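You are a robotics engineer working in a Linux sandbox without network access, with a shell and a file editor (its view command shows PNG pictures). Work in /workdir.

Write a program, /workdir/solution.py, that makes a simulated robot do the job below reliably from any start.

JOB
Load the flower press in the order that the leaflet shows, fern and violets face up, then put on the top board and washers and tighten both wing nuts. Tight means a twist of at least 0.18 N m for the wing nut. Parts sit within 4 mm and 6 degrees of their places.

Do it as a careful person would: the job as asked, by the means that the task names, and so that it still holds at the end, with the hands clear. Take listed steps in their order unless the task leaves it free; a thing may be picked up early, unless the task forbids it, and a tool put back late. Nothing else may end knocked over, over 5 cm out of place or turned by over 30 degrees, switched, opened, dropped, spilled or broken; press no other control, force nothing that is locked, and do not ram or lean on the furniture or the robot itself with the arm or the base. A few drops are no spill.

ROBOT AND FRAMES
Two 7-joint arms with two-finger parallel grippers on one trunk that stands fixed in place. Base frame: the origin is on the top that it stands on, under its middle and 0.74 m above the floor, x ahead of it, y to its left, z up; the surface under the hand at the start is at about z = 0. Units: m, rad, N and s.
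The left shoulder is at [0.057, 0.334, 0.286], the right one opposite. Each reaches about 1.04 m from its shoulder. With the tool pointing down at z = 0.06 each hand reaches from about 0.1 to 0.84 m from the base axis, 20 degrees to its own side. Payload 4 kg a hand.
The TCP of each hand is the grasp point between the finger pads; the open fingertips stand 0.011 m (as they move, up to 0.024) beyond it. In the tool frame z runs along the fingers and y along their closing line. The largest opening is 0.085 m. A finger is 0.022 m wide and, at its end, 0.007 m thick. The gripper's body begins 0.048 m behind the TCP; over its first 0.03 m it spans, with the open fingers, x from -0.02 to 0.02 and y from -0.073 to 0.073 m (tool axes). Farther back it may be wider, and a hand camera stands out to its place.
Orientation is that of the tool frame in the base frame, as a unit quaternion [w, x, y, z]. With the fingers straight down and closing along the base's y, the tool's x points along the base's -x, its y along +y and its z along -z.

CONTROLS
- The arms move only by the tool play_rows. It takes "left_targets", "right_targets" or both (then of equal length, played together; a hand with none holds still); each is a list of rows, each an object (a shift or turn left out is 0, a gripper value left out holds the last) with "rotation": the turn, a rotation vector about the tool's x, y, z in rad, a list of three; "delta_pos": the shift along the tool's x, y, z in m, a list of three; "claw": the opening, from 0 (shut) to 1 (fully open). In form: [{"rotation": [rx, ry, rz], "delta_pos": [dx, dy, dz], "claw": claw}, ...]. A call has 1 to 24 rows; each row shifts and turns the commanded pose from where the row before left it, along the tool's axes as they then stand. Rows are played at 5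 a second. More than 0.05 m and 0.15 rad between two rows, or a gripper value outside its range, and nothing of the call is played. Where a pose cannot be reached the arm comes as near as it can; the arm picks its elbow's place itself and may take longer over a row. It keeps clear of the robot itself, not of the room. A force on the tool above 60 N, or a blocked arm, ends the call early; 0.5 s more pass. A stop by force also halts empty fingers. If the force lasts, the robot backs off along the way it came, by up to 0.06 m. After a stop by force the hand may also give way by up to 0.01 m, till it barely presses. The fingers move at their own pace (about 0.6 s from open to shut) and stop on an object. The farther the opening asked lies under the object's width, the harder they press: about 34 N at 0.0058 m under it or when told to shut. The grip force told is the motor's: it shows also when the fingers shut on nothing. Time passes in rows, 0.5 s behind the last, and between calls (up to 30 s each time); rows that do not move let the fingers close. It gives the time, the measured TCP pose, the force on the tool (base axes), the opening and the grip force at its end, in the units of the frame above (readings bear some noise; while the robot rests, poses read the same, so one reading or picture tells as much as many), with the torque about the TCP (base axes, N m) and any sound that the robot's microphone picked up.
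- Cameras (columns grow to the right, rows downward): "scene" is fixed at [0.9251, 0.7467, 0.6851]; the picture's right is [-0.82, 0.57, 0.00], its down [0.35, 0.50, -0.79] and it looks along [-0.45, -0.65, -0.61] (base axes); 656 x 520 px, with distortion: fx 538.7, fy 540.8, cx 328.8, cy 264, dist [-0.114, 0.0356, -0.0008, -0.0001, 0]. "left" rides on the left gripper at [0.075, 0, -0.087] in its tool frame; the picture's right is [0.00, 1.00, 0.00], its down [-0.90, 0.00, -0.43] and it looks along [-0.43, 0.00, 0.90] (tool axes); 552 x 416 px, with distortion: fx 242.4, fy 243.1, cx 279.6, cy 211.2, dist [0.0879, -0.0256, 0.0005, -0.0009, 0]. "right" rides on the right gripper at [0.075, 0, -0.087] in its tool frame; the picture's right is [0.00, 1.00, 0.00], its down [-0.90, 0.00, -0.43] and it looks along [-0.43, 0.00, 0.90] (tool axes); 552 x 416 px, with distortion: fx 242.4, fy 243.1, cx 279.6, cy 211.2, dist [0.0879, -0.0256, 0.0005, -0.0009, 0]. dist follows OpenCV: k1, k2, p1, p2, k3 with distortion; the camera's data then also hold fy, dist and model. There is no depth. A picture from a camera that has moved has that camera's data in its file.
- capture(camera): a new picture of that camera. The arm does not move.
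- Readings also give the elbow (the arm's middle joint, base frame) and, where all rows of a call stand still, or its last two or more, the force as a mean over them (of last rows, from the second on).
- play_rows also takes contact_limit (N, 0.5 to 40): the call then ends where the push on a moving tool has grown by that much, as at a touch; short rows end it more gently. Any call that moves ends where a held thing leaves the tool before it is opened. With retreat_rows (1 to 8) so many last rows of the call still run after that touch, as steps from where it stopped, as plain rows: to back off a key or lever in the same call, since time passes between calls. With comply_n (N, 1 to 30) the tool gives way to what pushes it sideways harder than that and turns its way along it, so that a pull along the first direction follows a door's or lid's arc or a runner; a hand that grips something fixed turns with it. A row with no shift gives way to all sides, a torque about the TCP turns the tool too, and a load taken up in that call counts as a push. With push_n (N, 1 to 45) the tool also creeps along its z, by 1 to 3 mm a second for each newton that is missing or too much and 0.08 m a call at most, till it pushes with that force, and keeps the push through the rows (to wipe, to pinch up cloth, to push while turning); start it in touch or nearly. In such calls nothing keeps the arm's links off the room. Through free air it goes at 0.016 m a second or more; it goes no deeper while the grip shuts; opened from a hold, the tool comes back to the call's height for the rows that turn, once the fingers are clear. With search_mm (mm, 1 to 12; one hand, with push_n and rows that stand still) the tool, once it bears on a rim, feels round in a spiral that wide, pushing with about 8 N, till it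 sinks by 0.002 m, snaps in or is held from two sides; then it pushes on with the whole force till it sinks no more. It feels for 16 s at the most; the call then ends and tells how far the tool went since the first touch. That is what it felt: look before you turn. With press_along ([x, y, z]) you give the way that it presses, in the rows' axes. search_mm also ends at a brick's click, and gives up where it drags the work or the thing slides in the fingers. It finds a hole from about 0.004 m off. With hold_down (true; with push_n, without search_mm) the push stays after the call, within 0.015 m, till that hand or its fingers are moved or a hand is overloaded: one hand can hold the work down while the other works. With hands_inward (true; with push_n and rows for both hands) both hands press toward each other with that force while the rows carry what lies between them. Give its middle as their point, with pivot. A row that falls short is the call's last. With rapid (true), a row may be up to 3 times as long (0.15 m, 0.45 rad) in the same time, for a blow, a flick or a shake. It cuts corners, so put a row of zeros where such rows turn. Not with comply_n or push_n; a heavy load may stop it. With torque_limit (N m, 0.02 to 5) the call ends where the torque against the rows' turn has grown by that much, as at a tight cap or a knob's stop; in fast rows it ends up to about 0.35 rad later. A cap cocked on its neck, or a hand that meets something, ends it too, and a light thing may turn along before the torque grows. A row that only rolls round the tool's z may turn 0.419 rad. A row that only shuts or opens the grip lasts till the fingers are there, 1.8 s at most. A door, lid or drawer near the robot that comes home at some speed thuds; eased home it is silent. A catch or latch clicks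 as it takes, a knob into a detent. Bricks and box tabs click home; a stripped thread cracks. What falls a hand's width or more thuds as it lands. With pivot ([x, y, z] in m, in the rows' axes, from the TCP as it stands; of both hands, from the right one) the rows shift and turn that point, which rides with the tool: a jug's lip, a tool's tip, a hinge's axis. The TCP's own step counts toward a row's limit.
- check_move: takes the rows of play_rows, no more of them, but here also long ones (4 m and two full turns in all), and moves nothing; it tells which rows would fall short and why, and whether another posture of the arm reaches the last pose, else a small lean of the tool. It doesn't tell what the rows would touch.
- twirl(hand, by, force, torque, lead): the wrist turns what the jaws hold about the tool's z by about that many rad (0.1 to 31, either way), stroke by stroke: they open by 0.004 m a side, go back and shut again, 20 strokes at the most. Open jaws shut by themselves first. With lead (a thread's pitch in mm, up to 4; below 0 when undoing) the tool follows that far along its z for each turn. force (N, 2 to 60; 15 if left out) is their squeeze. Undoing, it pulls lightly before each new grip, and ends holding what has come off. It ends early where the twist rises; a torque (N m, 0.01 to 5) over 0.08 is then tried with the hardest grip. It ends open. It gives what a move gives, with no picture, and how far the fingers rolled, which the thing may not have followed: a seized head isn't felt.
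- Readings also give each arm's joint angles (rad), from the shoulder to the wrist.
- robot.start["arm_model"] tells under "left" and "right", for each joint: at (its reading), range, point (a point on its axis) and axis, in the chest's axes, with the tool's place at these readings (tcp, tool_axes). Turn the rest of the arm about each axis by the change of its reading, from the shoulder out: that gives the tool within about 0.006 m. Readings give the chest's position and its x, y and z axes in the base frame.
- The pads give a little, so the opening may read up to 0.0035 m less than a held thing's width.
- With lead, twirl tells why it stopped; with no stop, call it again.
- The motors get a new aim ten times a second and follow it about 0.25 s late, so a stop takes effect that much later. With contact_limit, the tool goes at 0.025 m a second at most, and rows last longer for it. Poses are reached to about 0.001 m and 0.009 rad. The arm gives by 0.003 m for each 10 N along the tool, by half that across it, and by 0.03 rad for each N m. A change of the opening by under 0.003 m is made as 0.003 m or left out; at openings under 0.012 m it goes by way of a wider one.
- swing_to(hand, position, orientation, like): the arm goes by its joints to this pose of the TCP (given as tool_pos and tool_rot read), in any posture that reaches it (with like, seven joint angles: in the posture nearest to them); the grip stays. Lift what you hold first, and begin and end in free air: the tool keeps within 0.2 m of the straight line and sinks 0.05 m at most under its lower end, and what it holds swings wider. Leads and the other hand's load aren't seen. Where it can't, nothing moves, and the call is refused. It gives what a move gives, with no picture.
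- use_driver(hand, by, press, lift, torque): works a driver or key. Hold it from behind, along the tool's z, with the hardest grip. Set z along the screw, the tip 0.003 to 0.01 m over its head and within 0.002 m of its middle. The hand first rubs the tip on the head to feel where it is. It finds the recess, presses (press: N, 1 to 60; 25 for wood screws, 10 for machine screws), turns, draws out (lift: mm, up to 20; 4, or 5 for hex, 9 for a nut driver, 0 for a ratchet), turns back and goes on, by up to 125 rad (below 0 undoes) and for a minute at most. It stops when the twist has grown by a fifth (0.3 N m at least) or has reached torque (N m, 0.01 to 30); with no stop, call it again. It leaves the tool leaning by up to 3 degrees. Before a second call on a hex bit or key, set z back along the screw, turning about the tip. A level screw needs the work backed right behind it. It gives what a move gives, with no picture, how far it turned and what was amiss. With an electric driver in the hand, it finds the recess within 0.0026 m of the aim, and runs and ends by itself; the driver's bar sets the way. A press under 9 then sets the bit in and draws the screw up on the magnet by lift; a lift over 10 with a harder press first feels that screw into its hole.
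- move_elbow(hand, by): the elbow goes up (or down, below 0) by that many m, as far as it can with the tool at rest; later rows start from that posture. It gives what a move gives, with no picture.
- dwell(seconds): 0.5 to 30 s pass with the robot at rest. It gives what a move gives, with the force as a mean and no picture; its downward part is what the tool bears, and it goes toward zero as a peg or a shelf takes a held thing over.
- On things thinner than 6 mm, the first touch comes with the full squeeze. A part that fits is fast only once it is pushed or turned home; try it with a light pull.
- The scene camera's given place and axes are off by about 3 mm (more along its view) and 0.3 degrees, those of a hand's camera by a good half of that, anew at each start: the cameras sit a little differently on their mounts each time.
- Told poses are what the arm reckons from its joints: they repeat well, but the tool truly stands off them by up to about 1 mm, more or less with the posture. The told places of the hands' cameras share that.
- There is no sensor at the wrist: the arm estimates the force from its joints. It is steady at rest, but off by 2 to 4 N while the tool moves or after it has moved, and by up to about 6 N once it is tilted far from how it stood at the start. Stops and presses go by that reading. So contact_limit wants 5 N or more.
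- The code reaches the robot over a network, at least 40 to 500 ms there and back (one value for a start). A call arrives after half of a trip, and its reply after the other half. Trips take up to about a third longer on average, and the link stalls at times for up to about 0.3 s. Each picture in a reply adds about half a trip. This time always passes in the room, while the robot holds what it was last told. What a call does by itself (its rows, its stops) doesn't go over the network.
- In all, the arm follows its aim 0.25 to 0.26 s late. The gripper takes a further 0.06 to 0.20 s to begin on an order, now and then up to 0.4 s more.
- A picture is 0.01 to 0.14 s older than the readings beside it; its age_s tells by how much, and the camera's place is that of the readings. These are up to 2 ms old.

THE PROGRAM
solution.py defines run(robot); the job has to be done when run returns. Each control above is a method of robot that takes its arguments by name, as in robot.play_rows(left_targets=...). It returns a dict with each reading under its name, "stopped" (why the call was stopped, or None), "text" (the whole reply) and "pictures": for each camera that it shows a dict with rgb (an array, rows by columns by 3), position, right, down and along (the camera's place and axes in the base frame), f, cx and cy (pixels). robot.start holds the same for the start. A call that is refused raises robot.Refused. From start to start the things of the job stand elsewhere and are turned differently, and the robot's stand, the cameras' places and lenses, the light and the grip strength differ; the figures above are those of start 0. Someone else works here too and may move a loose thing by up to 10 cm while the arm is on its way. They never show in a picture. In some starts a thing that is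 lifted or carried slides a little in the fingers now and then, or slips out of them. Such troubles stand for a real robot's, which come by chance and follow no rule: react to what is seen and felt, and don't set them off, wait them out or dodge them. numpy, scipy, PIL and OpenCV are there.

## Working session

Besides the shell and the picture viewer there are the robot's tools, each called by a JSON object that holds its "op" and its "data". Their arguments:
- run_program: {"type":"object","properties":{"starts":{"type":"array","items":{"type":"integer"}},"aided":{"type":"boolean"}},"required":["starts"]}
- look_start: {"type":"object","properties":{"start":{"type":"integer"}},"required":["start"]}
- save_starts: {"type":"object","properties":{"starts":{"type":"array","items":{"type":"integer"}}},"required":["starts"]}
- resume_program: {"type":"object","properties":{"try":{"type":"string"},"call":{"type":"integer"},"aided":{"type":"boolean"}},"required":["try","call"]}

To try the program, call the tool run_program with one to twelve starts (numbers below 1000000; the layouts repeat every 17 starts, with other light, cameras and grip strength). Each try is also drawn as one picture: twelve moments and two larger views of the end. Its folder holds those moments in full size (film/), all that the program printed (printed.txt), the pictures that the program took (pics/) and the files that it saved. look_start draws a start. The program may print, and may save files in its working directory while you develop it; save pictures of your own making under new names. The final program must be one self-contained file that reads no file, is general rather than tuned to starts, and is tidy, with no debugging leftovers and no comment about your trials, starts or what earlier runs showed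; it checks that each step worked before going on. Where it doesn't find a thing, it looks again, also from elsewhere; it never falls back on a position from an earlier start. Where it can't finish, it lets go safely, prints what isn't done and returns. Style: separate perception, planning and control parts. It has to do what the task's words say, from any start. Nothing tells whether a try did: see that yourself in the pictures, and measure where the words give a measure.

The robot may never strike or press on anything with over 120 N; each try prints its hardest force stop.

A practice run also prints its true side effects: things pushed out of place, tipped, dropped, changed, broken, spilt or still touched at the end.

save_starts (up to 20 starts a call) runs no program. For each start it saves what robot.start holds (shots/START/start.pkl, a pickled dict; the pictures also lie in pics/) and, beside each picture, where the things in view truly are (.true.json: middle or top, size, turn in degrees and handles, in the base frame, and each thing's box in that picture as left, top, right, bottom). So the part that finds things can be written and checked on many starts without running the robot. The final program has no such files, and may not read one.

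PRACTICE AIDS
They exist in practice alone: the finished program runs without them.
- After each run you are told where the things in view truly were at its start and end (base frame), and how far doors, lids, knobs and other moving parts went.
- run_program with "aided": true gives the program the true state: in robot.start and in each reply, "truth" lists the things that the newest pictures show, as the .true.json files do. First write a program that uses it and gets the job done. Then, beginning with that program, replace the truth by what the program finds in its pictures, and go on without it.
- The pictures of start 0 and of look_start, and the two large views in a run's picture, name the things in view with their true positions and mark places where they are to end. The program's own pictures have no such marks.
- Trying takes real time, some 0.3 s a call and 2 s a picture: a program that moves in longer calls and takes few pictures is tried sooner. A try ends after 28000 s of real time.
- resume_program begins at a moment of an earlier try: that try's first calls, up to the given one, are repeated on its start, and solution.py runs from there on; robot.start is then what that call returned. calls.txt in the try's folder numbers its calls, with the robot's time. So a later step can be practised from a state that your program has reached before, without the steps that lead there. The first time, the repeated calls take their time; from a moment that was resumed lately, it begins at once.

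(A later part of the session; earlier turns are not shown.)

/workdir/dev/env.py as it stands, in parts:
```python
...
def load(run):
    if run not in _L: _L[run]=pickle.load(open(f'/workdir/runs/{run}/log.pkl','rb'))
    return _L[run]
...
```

View /workdir/runs/049_start1737/film.png

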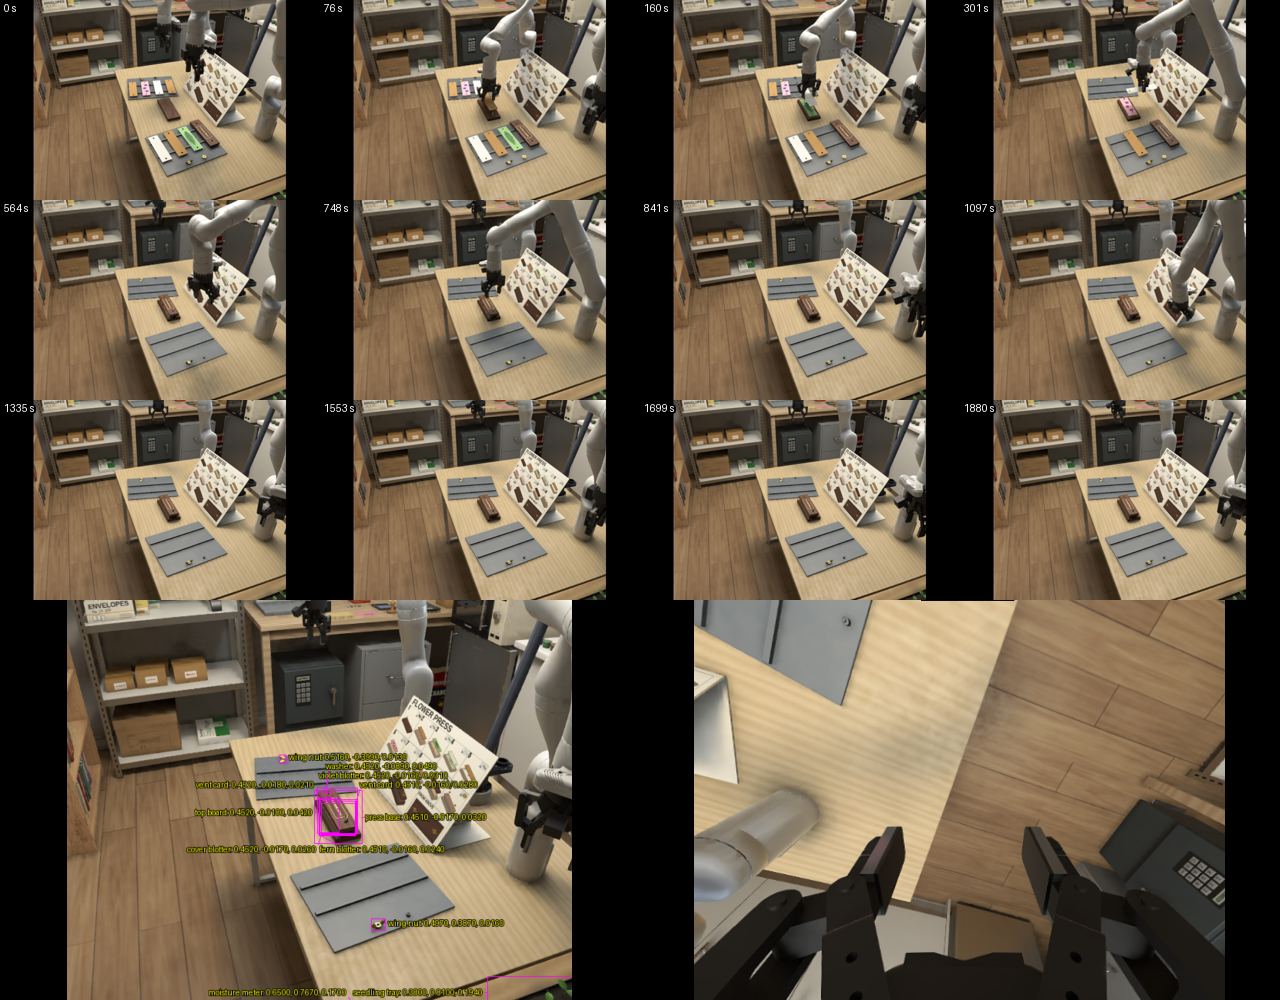

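```bash
cd /workdir; ls runs/049_start1737/pics | grep png | tr '\n' ' ' | cut -c1-2200; echo; cat runs/049_start1737/pics/$(ls runs/049_start1737/pics | grep json | sed -n 60p) | cut -c1-600; grep -n "def search_brass" -B32 -A40 src/40_scout.py; grep -n "def overviews" -A36 src/40_scout.py
```

```text
000_left.png 000_right.png 000_scene.png 009_scene.png 013_left.png 018_left.png 025_right.png 031_right.png 035_right.png 051_right.png 056_right.png 063_right.png 070_right.png 077_right.png 081_right.png 093_right.png 096_right.png 1000_left.png 1003_left.png 1007_left.png 1010_left.png 1015_right.png 1018_right.png 101_right.png 1022_scene.png 1025_right.png 1027_right.png 1030_right.png 1033_right.png 1036_right.png 1039_right.png 1041_right.png 1044_right.png 1049_left.png 1052_left.png 1056_left.png 1058_left.png 1061_left.png 1064_left.png 1067_left.png 1069_left.png 106_right.png 1075_right.png 1078_right.png 1081_right.png 1083_right.png 1093_right.png 1095_right.png 1098_scene.png 1101_left.png 1103_left.png 1106_left.png 1108_left.png 1111_left.png 1114_left.png 1116_left.png 1119_left.png 1125_right.png 1128_right.png 112_right.png 1131_right.png 1134_right.png 1139_left.png 1142_left.png 1147_right.png 1153_left.png 1158_right.png 1161_right.png 1164_scene.png 1169_left.png 1172_scene.png 1175_right.png 1177_right.png 1182_left.png 1187_right.png 1192_left.png 1195_left.png 1198_left.png 1201_left.png 1203_left.png 1206_left.png 1209_left.png 120_right.png 1216_right.png 1219_right.png 1222_right.png 1229_left.png 1235_right.png 1238_right.png 1241_right.png 1245_right.png 1247_right.png 1250_scene.png 1253_left.png 1255_left.png 1258_left.png 1260_left.png 1265_right.png 1269_right.png 1272_right.png 1275_right.png 1278_right.png 127_right.png 1283_left.png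 1286_left.png 1289_left.png 1292_left.png 1295_left.png 1301_right.png 1305_right.png 1308_right.png 1310_right.png 1314_scene.png 1317_left.png 1319_left.png 1324_right.png 1327_right.png 1330_right.png 1333_right.png 1336_right.png 1341_left.png 1344_left.png 1347_left.png 134_right.png 1350_left.png 1353_left.png 1356_left.png 1359_left.png 1362_left.png 1367_right.png 137_right.png 147_right.png 152_right.png 159_right.png 165_right.png 174_right.png 177_right.png 187_right.png 192_right.png 197_right.png 203_right.png 211_right.png 218_right.png 224_right.png 228_scene.png 231_right.png 234_right.png 237_right.png 241_right.png 248_right.png 251_right.png 256_right.png 262_right.png 268_le

{"position": [0.4503, -0.0922, 0.1738], "right": [-1.0, -0.0003, -0.0032], "down": [-0.0016, 0.9097, 0.4151], "along": [0.0028, 0.4151, -0.9097], "f": 242.4, "cx": 279.6, "cy": 211.2, "fy": 243.1, "dist": [0.0879, -0.0256, 0.0005, -0.0009, 0], "model": "radial", "age_s": 0.028}
219-        return max(fits, key=lambda fit: fit.score, default=layer)
220-
221-    def brass_spots(self, view, height=0.012):
222-        """Leads to the loose brass parts that a view shows on the table, on the racks and on the top board."""
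223-        layout, board = self.layout, self.layout.top_of_press
224-        grounds = ("table", "rack", *LAYER_SIZE)
225-        view = view.behind(*layout.fitted_spaces())
226-        spots = [spot for spot in find_brass(view.behind(corners_of(board)), layout.leaflet, height, grounds)
227-                 if layout.overhang(spot.position) < STRAYING * (spot.score > 0.65) + 0.01]
228-        if view.tool:
229-            spots += [spot for spot in find_brass(view, layout.leaflet, layout.stack_top + 0.005, (*grounds, "wood"))
230-                      if box_distance(spot.position, board, [0.1, 0.032, 0.02]) < 0]
231-        return spots
232-
233-    def note_brass(self, view, dismissed=()):
234-        """Adds what this view shows to the leads, but for places that are known or have been looked at."""
235-        self.brass += [spot for spot in self.brass_spots(view)
236-                       if spot.score > 0.4 and all(apart(spot, known) > 0.02 for known in [*self.brass, *dismissed])]
237-
238-    def measure_rack(self, rack, views, least_score):
239-        found = fit_box(views, rack, reach=0.018)
240-        if found.score > least_score:
241-            rack.position, rack.axes = found.position, found.axes
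242-
243-    def survey_racks(self):
244-        """Measures the emptied racks from close by and notes the brass parts on and round them."""
245-        for rack in self.layout.racks:
246-            with suppress(NoWay):
247-                view = self.view_of(rack.to_world([-0.05, 0, 0]), 0.36)
248-                self.measure_rack(rack, [view], 0.4)
249-                self.note_brass(view)
250-
251:    def search_brass(self, kind, near):
252-        """Yields places where a washer or a wing nut may lie: those on the press first, then the likeliest."""
253-        def rank(spot):
254-            on_press = spot.position[2] > BASE_SIZE[2]
255-            return (spot.kind != kind) - 2 * on_press - spot.score + np.linalg.norm(spot.position - near)
256-
257-        tried = []
258-        for view in itertools.chain([None], self.overviews(near)):
259-            if view:
260-                self.note_brass(view, tried)
261-            for spot in sorted(self.brass, key=rank):
262-                if spot in self.brass and spot not in tried and (spot.kind == kind or isinstance(spot, Lead)):
263-                    tried.append(spot)
264-                    yield spot
23:    def overviews(self, near=SURVEY_SPOTS[0]):
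24-        """Yields pictures of the table: the scene camera's, then the hands' from one place after another."""
25-        for arm in self.arms:
26-            arm.park()
27-        yield View(self.robot.capture(camera="scene")["pictures"]["scene"])
28-        near = near * [1, 1, 0]
29-        others = [spot for spot in SURVEY_SPOTS if np.linalg.norm(spot - near) > 0.1]
30-        for spot in [near, *sorted(others, key=lambda spot: np.linalg.norm(spot - near))]:
31-            with suppress(NoWay):
32-                yield self.view_of(spot, 0.40 + 0.5 * self.layout.floor)
33-
34-    def survey(self):
35-        """Finds the leaflet, the racks, the press and the layers. Returns the layers' order."""
36-        layout, order = self.layout, None
37-        kinds = [kind for kind, count in LAYER_COUNT.items() for _ in range(count)]
38-        for view in self.overviews():
39-            if order is None:
40-                leaflet = find_leaflet(view)
41-                if leaflet.score > 0.65:
42-                    layout.leaflet, layout.floor = leaflet, 0.0
43-                    reading, doubt = read_leaflet(view, leaflet, kinds)
44-                    order = reading if doubt < 3.5 else None
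45-            self.note_boxes(view)
46-            if order and layout.press and len(layout.racks) == 2:
47-                return order
48-        raise Trouble("the leaflet, the press or a rack is not to be seen")
49-
50-    def survey_again(self):
51-        """Looks whether the leaflet or a rack has been moved."""
52-        layout, view = self.layout, next(self.overviews())
53-        leaflet = find_leaflet(view)
54-        if leaflet.score > 0.65 and apart(leaflet, layout.leaflet) > 0.015:
55-            layout.leaflet = leaflet
56-        for rack, known in itertools.product(find_racks(view, layout.leaflet), layout.racks):
57-            if 0.015 < apart(rack, known) < 0.14:
58-                known.position, known.axes = rack.position, turn_z(same_way_round(rack.yaw, known.yaw))
59-
```

```bash
cd /workdir; cat > dev/ps.py <<'E'
import sys,glob,cv2,numpy as np,json
run,a,b=sys.argv[1],int(sys.argv[2]),int(sys.argv[3]); cols=int(sys.argv[4]) if len(sys.argv)>4 else 4
fs=sorted([f for f in glob.glob(f'/workdir/runs/{run}/pics/*.png') if a<=int(f.split('/')[-1].split('_')[0])<=b],key=lambda f:int(f.split('/')[-1].split('_')[0]))[:cols*cols]
w=1656//cols; h=w*416//552; ims=[]
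for f in fs:
    im=cv2.resize(cv2.imread(f),(w,h),interpolation=cv2.INTER_AREA if w<552 else cv2.INTER_CUBIC); cv2.putText(im,f.split('/')[-1][:-4],(3,14),0,0.5,(0,0,255),2); ims.append(im)
    print(f.split('/')[-1],json.load(open(f[:-3]+'json'))['position'],end='; ')
while len(ims)%cols: ims.append(0*ims[0])
cv2.imwrite('/workdir/dev/a.png',np.vstack([np.hstack(ims[i:i+cols]) for i in range(0,len(ims),cols)]))
E
ls runs/049_start1737/pics | grep png | sort -n | awk -F_ '$1>330 && $1<620' | tr '\n' ' ' | sed 's/.png//g'; python3 dev/ps.py 049_start1737 385 520 4
```

```text
339_left 343_left 351_left 354_left 357_left 363_right 365_right 378_right 383_right 385_right 391_right 395_right 400_left 403_left 413_left 417_left 419_left 423_left 427_left 429_left 433_left 436_left 438_left 442_left 445_left 447_left 455_left 459_left 461_left 466_right 468_right 471_scene 474_left 476_left 480_left 483_left 485_left 488_left 492_left 494_left 498_left 501_left 503_left 506_left 508_left 511_left 514_left 516_left 520_left 523_left 526_left 531_right 534_right 537_right 544_left 548_scene 552_right 555_right 557_right 561_scene 564_right 566_right 569_right 574_left 577_left 579_left 583_left 589_right 595_left 598_left 601_left 605_left 608_left 611_left 614_left 619_right 385_right.png [0.4514, -0.0129, 0.1758]; 391_right.png [0.4518, -0.0129, 0.1602]; 395_right.png [0.4513, -0.013, 0.2028]; 400_left.png [0.4225, 0.3757, 0.1842]; 403_left.png [0.4826, 0.3433, 0.1789]; 413_left.png [0.4506, -0.1048, 0.2018]; 417_left.png [0.4523, -0.0226, 0.2003]; 419_left.png [0.4519, -0.0228, 0.1758]; 423_left.png [0.4514, -0.023, 0.1658]; 427_left.png [0.4519, -0.0217, 0.1964]; 429_left.png [0.4513, -0.022, 0.1703]; 433_left.png [0.4514, -0.0225, 0.1658]; 436_left.png [0.4531, -0.0211, 0.1965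]; 438_left.png [0.4527, -0.0217, 0.1705]; 442_left.png [0.4521, -0.0221, 0.1654]; 445_left.png [0.4518, -0.021, 0.1959]; 
```

View /workdir/dev/a.png

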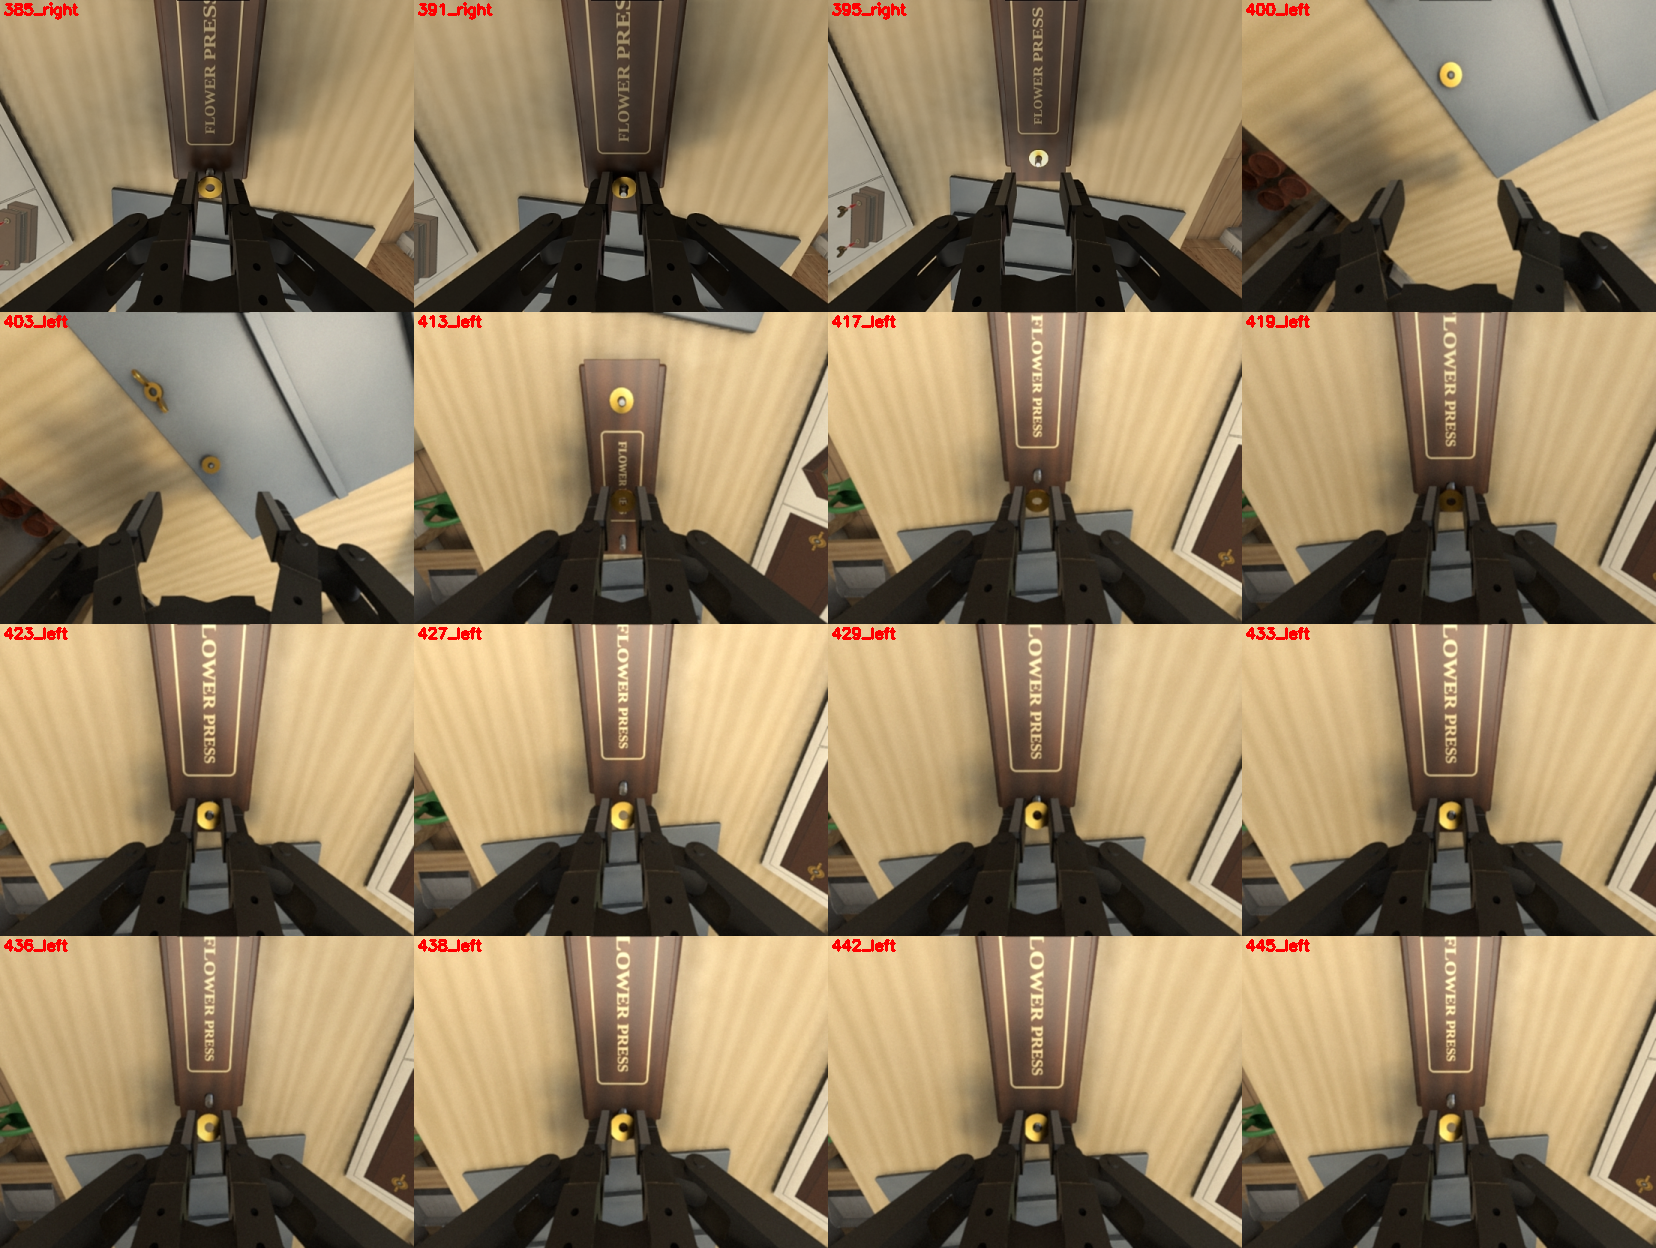

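```bash
cd /workdir; sed -n 412,452p runs/049_start1737/calls.txt | tr '\n' ';'; python3 dev/ps.py 049_start1737 447 480 3; python3 - <<'E'
import cv2,numpy as np
ims=[]
for n in (413,417,419,423,427,429,433,436,438,442,445,447):
    im=cv2.imread(f'/workdir/runs/049_start1737/pics/{n}_left.png')[205:295,235:325]
    im=np.clip(255*(cv2.resize(im,None,fx=3,fy=3,interpolation=cv2.INTER_CUBIC)/255.)**0.65,0,255).astype(np.uint8); cv2.putText(im,str(n),(3,14),0,0.5,(0,0,255),2); ims.append(im)
cv2.imwrite('/workdir/dev/b.png',np.vstack([np.hstack(ims[:6]),np.hstack(ims[6:])]))
E
```

```text
412 485.5 s play_rows;413 485.7 s capture;414 486.5 s check_move;415 490.1 s play_rows;416 490.3 s capture;417 492.4 s play_rows;418 492.6 s capture;419 493.6 s check_move;420 496.8 s play_rows;421 497.0 s check_move;422 500.2 s play_rows;423 500.4 s capture;424 502.5 s play_rows;425 502.7 s capture;426 503.4 s check_move;427 506.6 s play_rows;428 506.8 s capture;429 508.8 s check_move;430 513.8 s play_rows;431 513.9 s capture;432 515.3 s play_rows;433 515.5 s capture;434 521.8 s move_elbow;435 522.0 s check_move;436 523.6 s play_rows;437 523.8 s capture;438 524.6 s check_move;439 526.2 s play_rows;440 526.4 s capture;441 527.9 s play_rows;442 528.1 s capture;443 529.1 s check_move;444 531.0 s play_rows;445 531.1 s capture;446 532.0 s check_move;447 534.0 s play_rows;448 534.2 s capture;449 536.3 s play_rows;450 536.5 s capture;451 538.4 s move_elbow;452 538.6 s check_move;447_left.png [0.4518, -0.021, 0.1709]; 455_left.png [0.4512, -0.106, 0.2016]; 459_left.png [0.4967, 0.3828, 0.1848]; 461_left.png [0.4612, 0.3236, 0.1797]; 466_right.png [0.5205, -0.4041, 0.1851]; 468_right.png [0.5889, -0.4191, 0.1799]; 471_scene.png [0.8391, 1.0285, 0.8383]; 474_left.png [0.4231, 0.0768, 0.1851]; 476_left.png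 [0.3755, 0.0507, 0.2216]; 
```

View /workdir/dev/a.png

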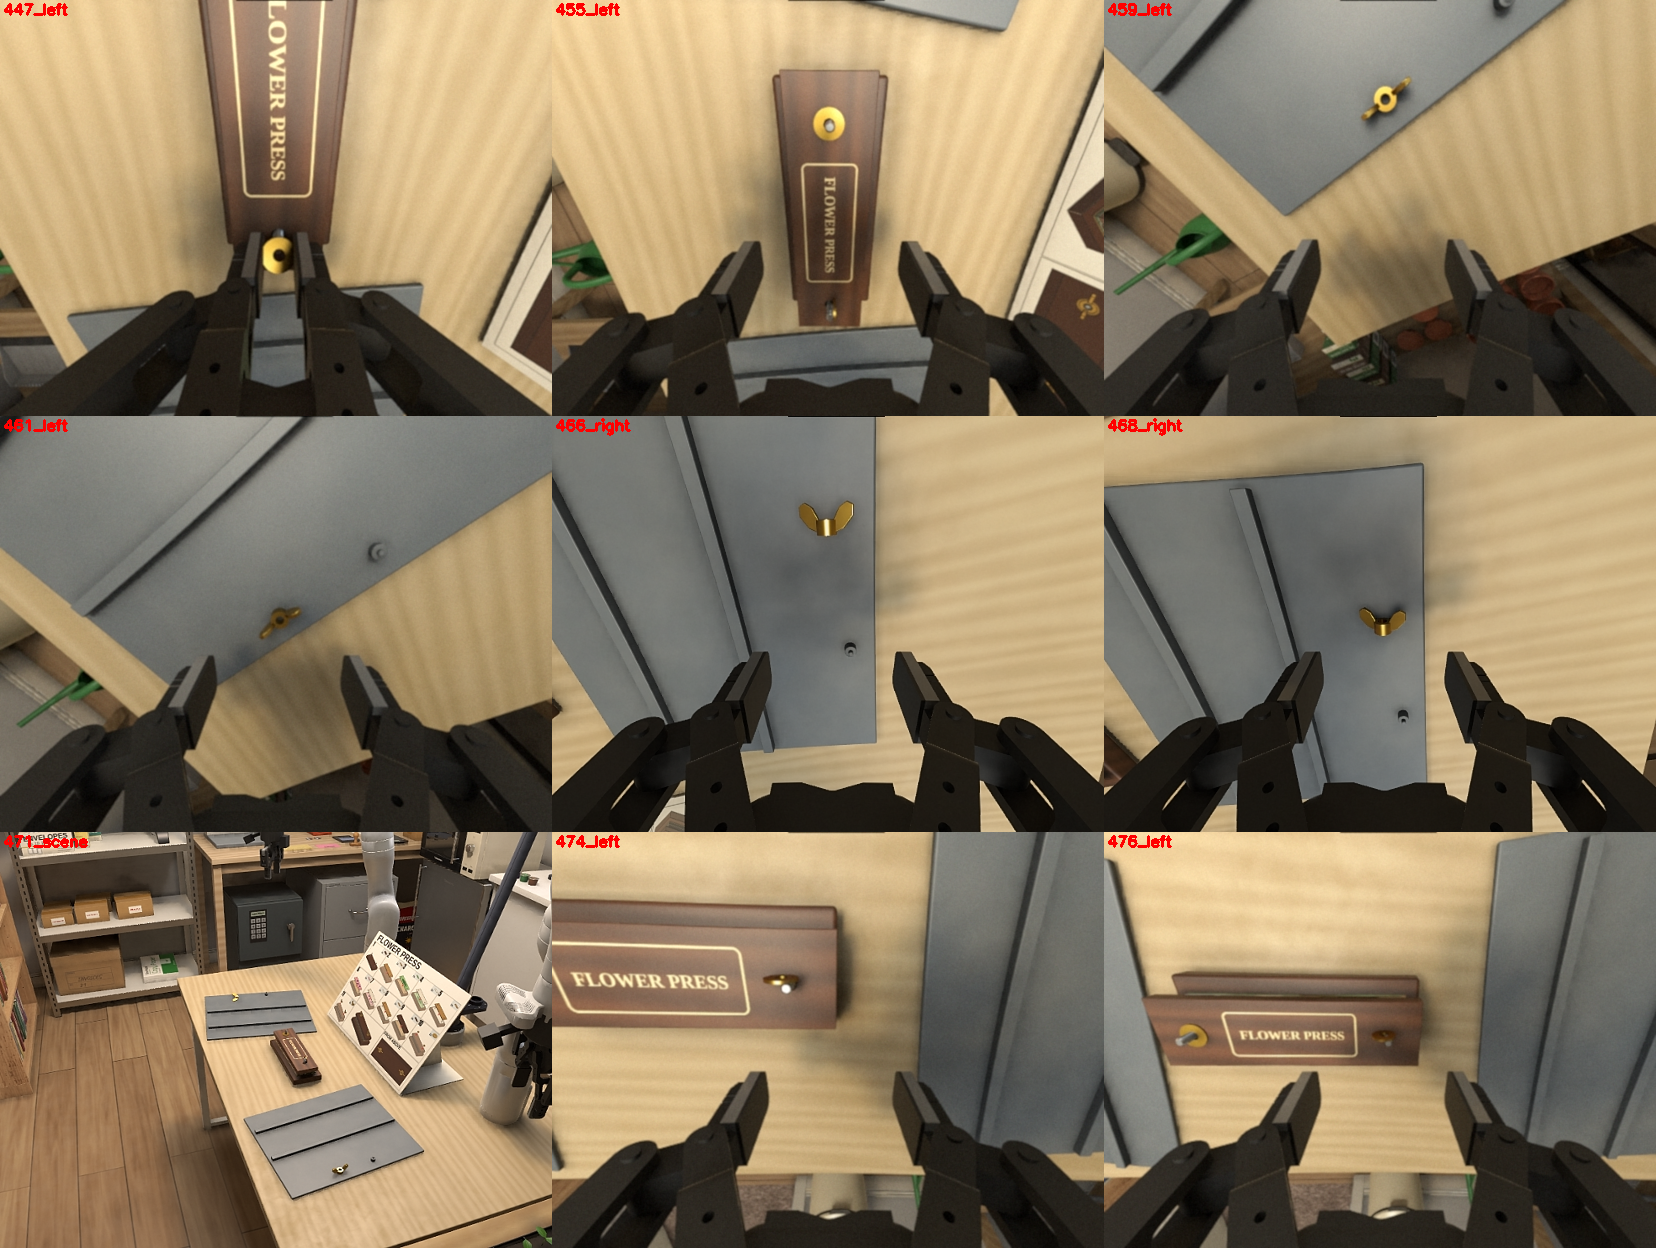

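View /workdir/dev/b.png

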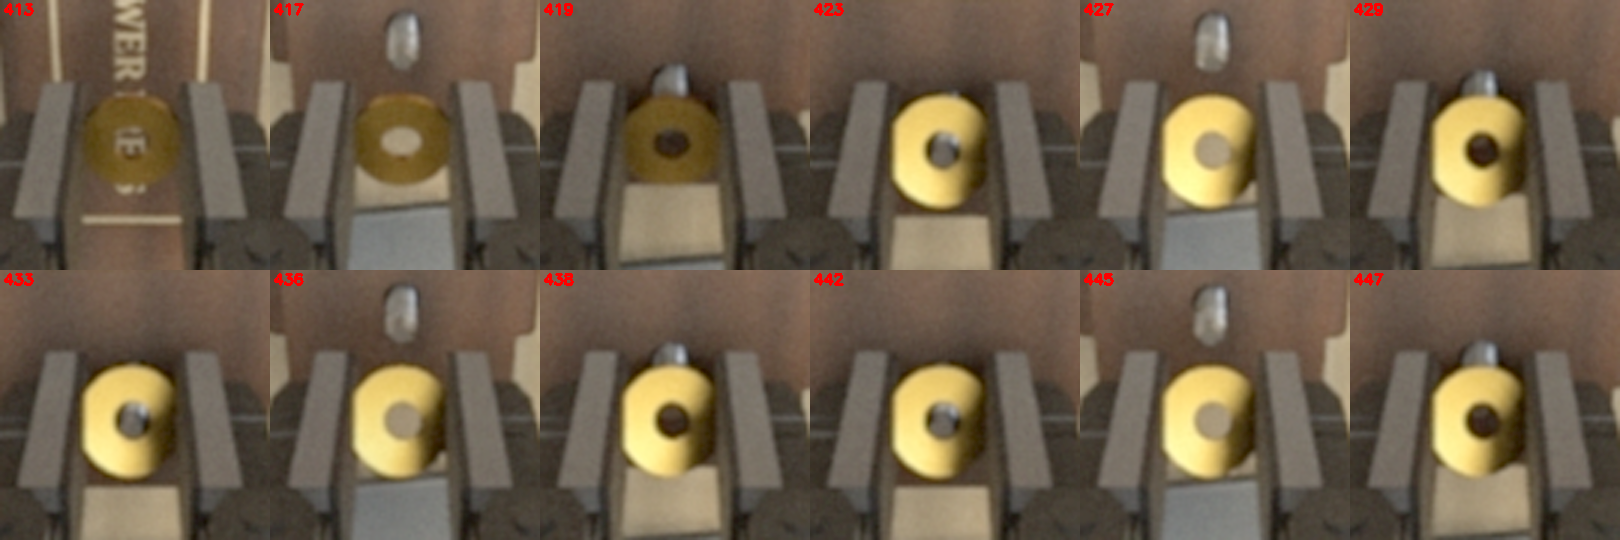

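```bash
cd /workdir; cat > dev/w5.py <<'E'
import glob,re,numpy as np
def vec(s): return np.array(s.split(),float)
import collections
cnt=collections.Counter()
for path in sorted(glob.glob('/workdir/runs/0[34]*_start*/trace.txt')):
    cur=None
    for line in open(path):
        m=re.search(r'pinpoint_stud V(\d+) (\d) (\w+) -> <\w+ \[(.*?)\].*? s(\S+)>',line)
        if m: cur=dict(v=m.group(1),nut=m.group(3)=='True',stud=vec(m.group(4)),s=m.group(5),att=[],held=None); continue
        if not cur: continue
        m=re.search(r'watch_held \w+ -> .*?<[\w ]+ \[(.*?)\].*? t(\S+) .* p(\S+)',line)
        if m: cur['held']=vec(m.group(1)); cur['p']=m.group(3)
        m=re.search(r' lower \w+ \[(.*?)\]\[(.*?)\] -> (\S+) err \[(.*?)\]',line)
        if m: cur['last']=(vec(m.group(1)),vec(m.group(2)),vec(m.group(4)),cur['held']); cur.setdefault('sh',[]).append(float(m.group(3))*1000)
        m=re.search(r'feel_round \w+ -> None \[(.*?)\]',line)
        if m: cur['feel']=vec(m.group(1))
        m=re.search(r'has_gone_on \w+ (\S+) -> (\w+)',line)
        end='!!' in line and 'begin' not in line
        if m and 'last' in cur:
            g,a,e,h=cur['last']; y=np.radians(a[0]); R=np.array([[-np.cos(y),-np.sin(y)],[-np.sin(y),np.cos(y)]])
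            cur.setdefault('g0',g); d=R@(g+e-cur['g0'])[:2]
            f=cur.pop('feel',None)
            cur['att'].append(f"({d[0]:.1f},{d[1]:.1f} z{h[2]:.1f} sh{'/'.join('%.0f'%s for s in cur.pop('sh',[]))}"+(f" F{np.round(R@(f-cur['g0'])[:2],1)}" if f is not None else '')+')')
            end=m.group(2)=='True'
        if end:
            if cur['att']:
                cnt[cur['nut'],len(cur['att'])]+=1
                if len(cur['att'])>1 and not cur['nut']: print(path[14:27],'V'+cur['v'],'s'+cur['s'],'p'+cur['p'],*cur['att'],'' if m else 'FAIL')
            cur=None
print(sorted(cnt.items()))
E
python3 dev/w5.py | cut -c1-260; grep -n "def washer_grasps" -A30 src/21_grasps.py; grep -n "def brass_grasps" -A12 src/21_grasps.py; grep -n "def settled" -A30 src/20_planning.py; grep -n "    def shut" -A22 src/30_control.py; grep -n "    def settle" -A12 src/30_control.py
```

```text
031_start14/t V42 s0.85 p-0.1 (0.6,0.0 z19.4 sh10/10) (0.1,0.1 z19.1 sh10/10) (1.5,0.1 z18.8 sh10/10 F[-0.  -0.1]) 
031_start9/tr V82 s0.81 p9.8 (-0.1,-0.4 z20.3 sh8/8) (-0.6,-0.6 z19.6 sh8/8) (0.7,-0.4 z19.0 sh9/9 F[-1.4 -1.2]) 
036_start14/t V42 s0.78 p0.1 (0.5,-0.1 z19.7 sh10/10) (0.1,0.3 z19.7 sh1) 
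036_start14/t V51 s0.78 p0.2 (-0.2,-0.3 z19.7 sh10/9) (0.0,0.3 z18.8 sh0) 
039_start16/t V114 s0.86 p0.4 (-0.2,-0.6 z19.8 sh10/10) (-0.1,-0.1 z19.4 sh10/10) (1.5,-0.5 z19.2 sh10/10 F[-1.2 -0.4]) 
039_start9/tr V65 s0.83 p0.1 (0.2,-0.8 z20.2 sh9/9) (-0.8,-0.5 z19.5 sh9/9) (0.2,0.2 z18.6 sh11/11 F[-1.6 -0.2]) 
044_start1702 V69 s0.87 p0.0 (0.0,-0.8 z19.2 sh9/9) (-0.1,0.7 z18.7 sh-0) 
044_start1704 V42 s0.77 p0.0 (0.1,-0.5 z19.6 sh9/9) (-0.8,-0.3 z18.3 sh0) 
044_start1704 V51 s0.78 p-0.0 (0.2,0.7 z18.3 sh7/7) (-2.1,-0.2 z15.9 sh9/2) 
044_start1706 V47 s0.70 p-0.0 (-0.2,0.4 z19.8 sh10/10) (-0.8,0.3 z19.1 sh11/11) (1.1,-0.3 z19.2 sh11/11 F[ 0.5 -0.5]) 
044_start1706 V58 s0.85 p0.2 (0.2,-0.2 z19.9 sh9/9) (-0.8,-0.6 z18.9 sh0) 
044_start1708 V49 s0.63 p0.3 (0.2,0.4 z19.3 sh9/8) (-1.0,0.1 z18.1 sh1) 
044_start1710 V62 s0.77 p-0.1 (-0.2,-0.6 z19.3 sh8/8) (0.2,-0.6 z18.8 sh9/9) (1.3,-1.2 z18.8 sh9/9 F[-1.4 -0.9]) 
044_start1711 V45 s0.80 p-0.1 (-0.1,-0.1 z18.9 sh8/8) (-0.4,-0.1 z18.1 sh-0) 
044_start1711 V54 s0.80 p0.3 (-1.1,-0.2 z19.3 sh9/9) (-0.9,-0.2 z18.6 sh-0) 
046_start1714 V44 s0.69 p0.1 (-0.1,0.4 z19.5 sh8/8) (-0.6,-0.2 z18.1 sh0) 
046_start1715 V76 s0.81 p-0.2 (-0.0,-0.4 z19.3 sh8/8) (0.0,0.6 z18.1 sh1) 
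046_start1718 V70 s0.81 p0.2 (-0.4,-0.9 z19.2 sh9/9) (-0.4,0.3 z18.7 sh0) 
046_start1722 V44 s0.96 p0.1 (0.8,-0.6 z18.9 sh9/9) (0.1,-0.1 z18.4 sh8/8) (0.4,-0.2 z16.6 sh10/10 F[-4.6  1.2]) 
046_start1722 V55 s0.85 p0.0 (0.1,-0.3 z19.6 sh8/8) (-0.5,-0.6 z18.4 sh8/1) 
046_start1723 V44 s0.91 p-0.0 (-0.1,0.3 z19.5 sh10/9) (-0.5,0.2 z18.8 sh0) 
048_start1724 V61 s0.90 p0.0 (0.3,-0.3 z19.0 sh9/9) (-1.0,-0.4 z17.9 sh1) 
048_start1726 V47 s0.87 p-0.1 (0.4,0.0 z19.9 sh7/7) (-0.9,-0.4 z16.6 sh9/9) (-0.9,-0.1 z15.1 sh10/10 F[-4.1  0.2]) FAIL
048_start1726 V83 s0.83 p0.0 (-0.2,-0.3 z18.8 sh8/8) (-0.2,0.3 z17.9 sh8/8) (0.8,0.7 z16.7 sh9/9 F[-2.8  0.2]) 
048_start1728 V54 s0.78 p0.2 (0.2,-0.5 z20.4 sh10/9) (-0.8,0.7 z18.9 sh1) 
048_start1730 V44 s0.75 p-0.0 (-0.2,0.2 z19.4 sh8/8) (-1.0,0.3 z17.9 sh1) 
048_start1731 V49 s0.91 p0.0 (-0.0,-0.4 z19.5 sh10/6) (-1.3,0.0 z15.7 sh9/9) (-1.1,0.2 z14.4 sh10/10 F[ 3.1 -3.3]) 
048_start1731 V60 s0.87 p-0.0 (0.2,0.6 z19.8 sh8/7) (-0.7,0.3 z17.5 sh10/10) (1.4,0.4 z17.2 sh10/9 F[ 4.6 -0.4]) 
048_start1733 V46 s0.64 p-0.1 (0.4,0.6 z19.9 sh8/7) (-1.7,-0.3 z16.1 sh4/4) 
048_start1734 V59 s0.76 p9.5 (-0.1,0.4 z19.9 sh8/8) (-0.6,0.0 z19.4 sh1) 
[((False, 1), 70), ((False, 2), 19), ((False, 3), 11), ((True, 1), 68), ((True, 2), 13), ((True, 3), 10)]
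85:def washer_grasps(washer, layout, yaws=ALL_YAWS):
86-    grasps = flat_grasps(washer, 2 * WASHER_RADIUS, 0.0, [0.0], yaws, layout)
87-    return [grasp for grasp in grasps if washer.tilt < (0.01 if grasp.feel else 0.45)]
88-
89-
90-def upright_pitch(held):
91-    """The tool's pitch at which a nut that is held by its wing tips stands upright."""
92-    return np.arctan2(held.axes[0, 2], -held.axes[2, 2])
93-
94-
95-def by_its_foot(held):
96-    return abs(held.axes[1, 2]) > 0.7
97-
98-
99-def tip_grasps(nut, layout):
100-    """Grasps on both wing tips, if these are level. For a lying nut the hand leans the way that stands it up."""
101-    if abs(nut.axes[2, 0]) > np.sin(LEVEL_WINGS):
102-        return []
103-    upright, depth, grasps = nut.tilt < 0.1, fingertip_depth(NUT_SPAN), []
104-    tips = nut.to_world([[side * NUT_SPAN / 2, 0, WING_TIP_HEIGHT] for side in (1, -1)])
105-    pitches = np.radians(np.arange(-20, 21, 10) if upright else np.arange(-40, 41, 10))
106-    offsets = [0.0] if upright else np.arange(-7.5, 8, 1.5) / 1000
107-    for side, pitch, offset in itertools.product((1, -1), pitches, offsets):
108-        pose = np.array([*tips.mean(axis=0), nut.yaw + side * np.pi / 2, pitch, 0])
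109-        pose = shifted(pose, -tool_axes(pose) @ [offset, 0, depth - TIP_BITE])
110-        grasp = Grasp(pose, NUT_SPAN, NUT_SPAN + 0.011, pinch=WING_TIP_HEIGHT)
111-        clear_of_ground(grasp, layout)
112-        frame = tool_frame(grasp.pose)
113-        on_pads = frame.to_local(tips)
114-        margin = min(depth - on_pads[:, 2].max(), PAD_HALF_WIDTH - np.abs(on_pads[:, 0]).max())
115-        needed = upright_pitch(nut.seen_from(frame))
248:def brass_grasps(part, layout):
249-    if part.kind == "washer":
250-        return washer_grasps(part, layout)
251-    return tip_grasps(part, layout) + foot_grasps(part, layout)
252-
253-
254-def nut_meetings(held, giver_side):
255-    """(cost, giver's pose, taker's pose) for passing a nut that is held by its foot on by its wing tips.
256-
257-    Each hand leans to its own side, and the taker's camera faces the giver.
258-    """
259-    across = np.array([np.sign(held.axes[2, 1]), 0, 0])
260-    depth = fingertip_depth(NUT_SPAN) - TIP_BITE + WING_TIP_HEIGHT
185:    def settled(self, part, eye):
186-        """A brass part as seen from eye, put level if it nearly is, and moved along the ray onto what bears it."""
187-        flat = part.kind == "washer" and not np.ptp(self.ground_height(part.position + ring(WASHER_RADIUS, 0)))
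188-        level = part.tilt < (0.6 if flat else 0.15)
189-        part = Body(part.position, turn_z(part.yaw) if level else part.axes, part.kind, part.score)
190-        corners = corners_of(part)
191-        gaps = [(corners[:, 2] - self.ground_height(corners)).min()]
192-        gaps += [part.position[2] - PEG_COLLAR] * (part.kind == "washer")
193-        gap, ray = min(gaps, key=abs), middle_of(part) - eye
194-        part.position = part.position - ray * gap / ray[2] * (abs(gap) < 0.0035)
195-        return part
196-
197-    def resting_poses(self, thing, inset=0.003):
198-        """How a flat thing at this place would rest on what lies under it, tipped towards either end."""
199-        place, points = Body.level(*thing.position[:2], 0.0, thing.yaw), footprint(thing.kind, inset)
200-        planes = np.column_stack([points[:, :2], np.ones(len(points))])
201-        ground, ends = self.ground_height(place.to_world(points)), np.ptp(points[:, 0]) * np.array([-0.06, 0.06])
202-        lowest = [linprog([end, 0, 1], -planes, -ground, bounds=(None, None)).x for end in ends]
203-        return [Body(place.position + (height - points[0, 2]) * UP,
204-                     place.axes @ turn(np.arctan([across, -along, 0])), thing.kind) for along, across, height in lowest]
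205-
206-    def press_bears(self, layer):
207-        """Those points of a layer that lean on the press while a long edge stands beside it."""
208-        points = layer.to_world(footprint(layer.kind))
209-        leans = abs(layer.axes[2, 1]) > 0.2 and points[:, 2].min() < RAIL_TOP
210-        return points[leans & (box_distance(points, self.press, np.array(BASE_SIZE) / 2) < 0.004)]
211-
212-    def is_propped(self, layer):
213-        return layer.tilt > STANDING or len(self.press_bears(layer)) > 0
214-
215-    def ground_height(self, points, but=None):
238:    def shut(self, width, squeeze=0.0, pause=0):
239-        """Closes the fingers on something of this width, in small steps so as not to knock it away."""
240-        gaps = max(squeeze, width - 0.0043) + 0.0031 * np.arange(3, -1, -1)
241-        gaps = [*gaps[gaps < self.gap - 0.003], squeeze]
242-        if self.play([row for gap in gaps for row in [{"claw": gap / MAX_GAP}] + [{}] * pause])["stopped"]:
243-            self.set_gap(squeeze)
244-        self.play([{}, {}])
245-
246-    def straddle(self, grasp):
247-        """Goes down to a grasp from just above it, with open fingers."""
248-        self.go(raised(grasp.pose, 0.022), gap=grasp.opening)
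249-        self.settle(raised(grasp.pose, 0.022))
250-        if self.lower(raised(grasp.pose, 0.003 * grasp.feel)) > 0.003:
251-            self.rise(0.05)
252-            raise Trouble("the fingers met something")
253-
254-    def close_on(self, grasp, thing):
255-        """Takes hold. For a thin thing on level ground, the fingertips slide on that ground as they shut."""
256-        self.straddle(grasp)
257-        if grasp.feel:
258-            self.lower(raised(grasp.pose, -0.009), step=0.0015)
259-            self.rise(fingertip_depth(grasp.width) - fingertip_depth(grasp.opening) - PRELOAD)
260-        self.shut(grasp.width, grasp.squeeze, pause=3 * grasp.feel)
157:    def settle(self, pose):
158-        """Goes to a nearby pose as exactly as the arm can."""
159-        for _ in range(5):
160-            self.go(pose)
161-            error = self.pose - near_to(self.command, pose)
162-            if np.linalg.norm(error[:2]) < 0.0005 and abs(error[3]) < 0.006:
163-                break
164-
165-    def lower(self, pose, step=0.005):
166-        """Goes down to a nearby pose, but stops at a touch. Returns how far above that pose it is."""
167-        self.move([near_to(self.command, pose)], step=step, contact_limit=TOUCH_FORCE)
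168-        return self.pose[2] - pose[2]
169-
```

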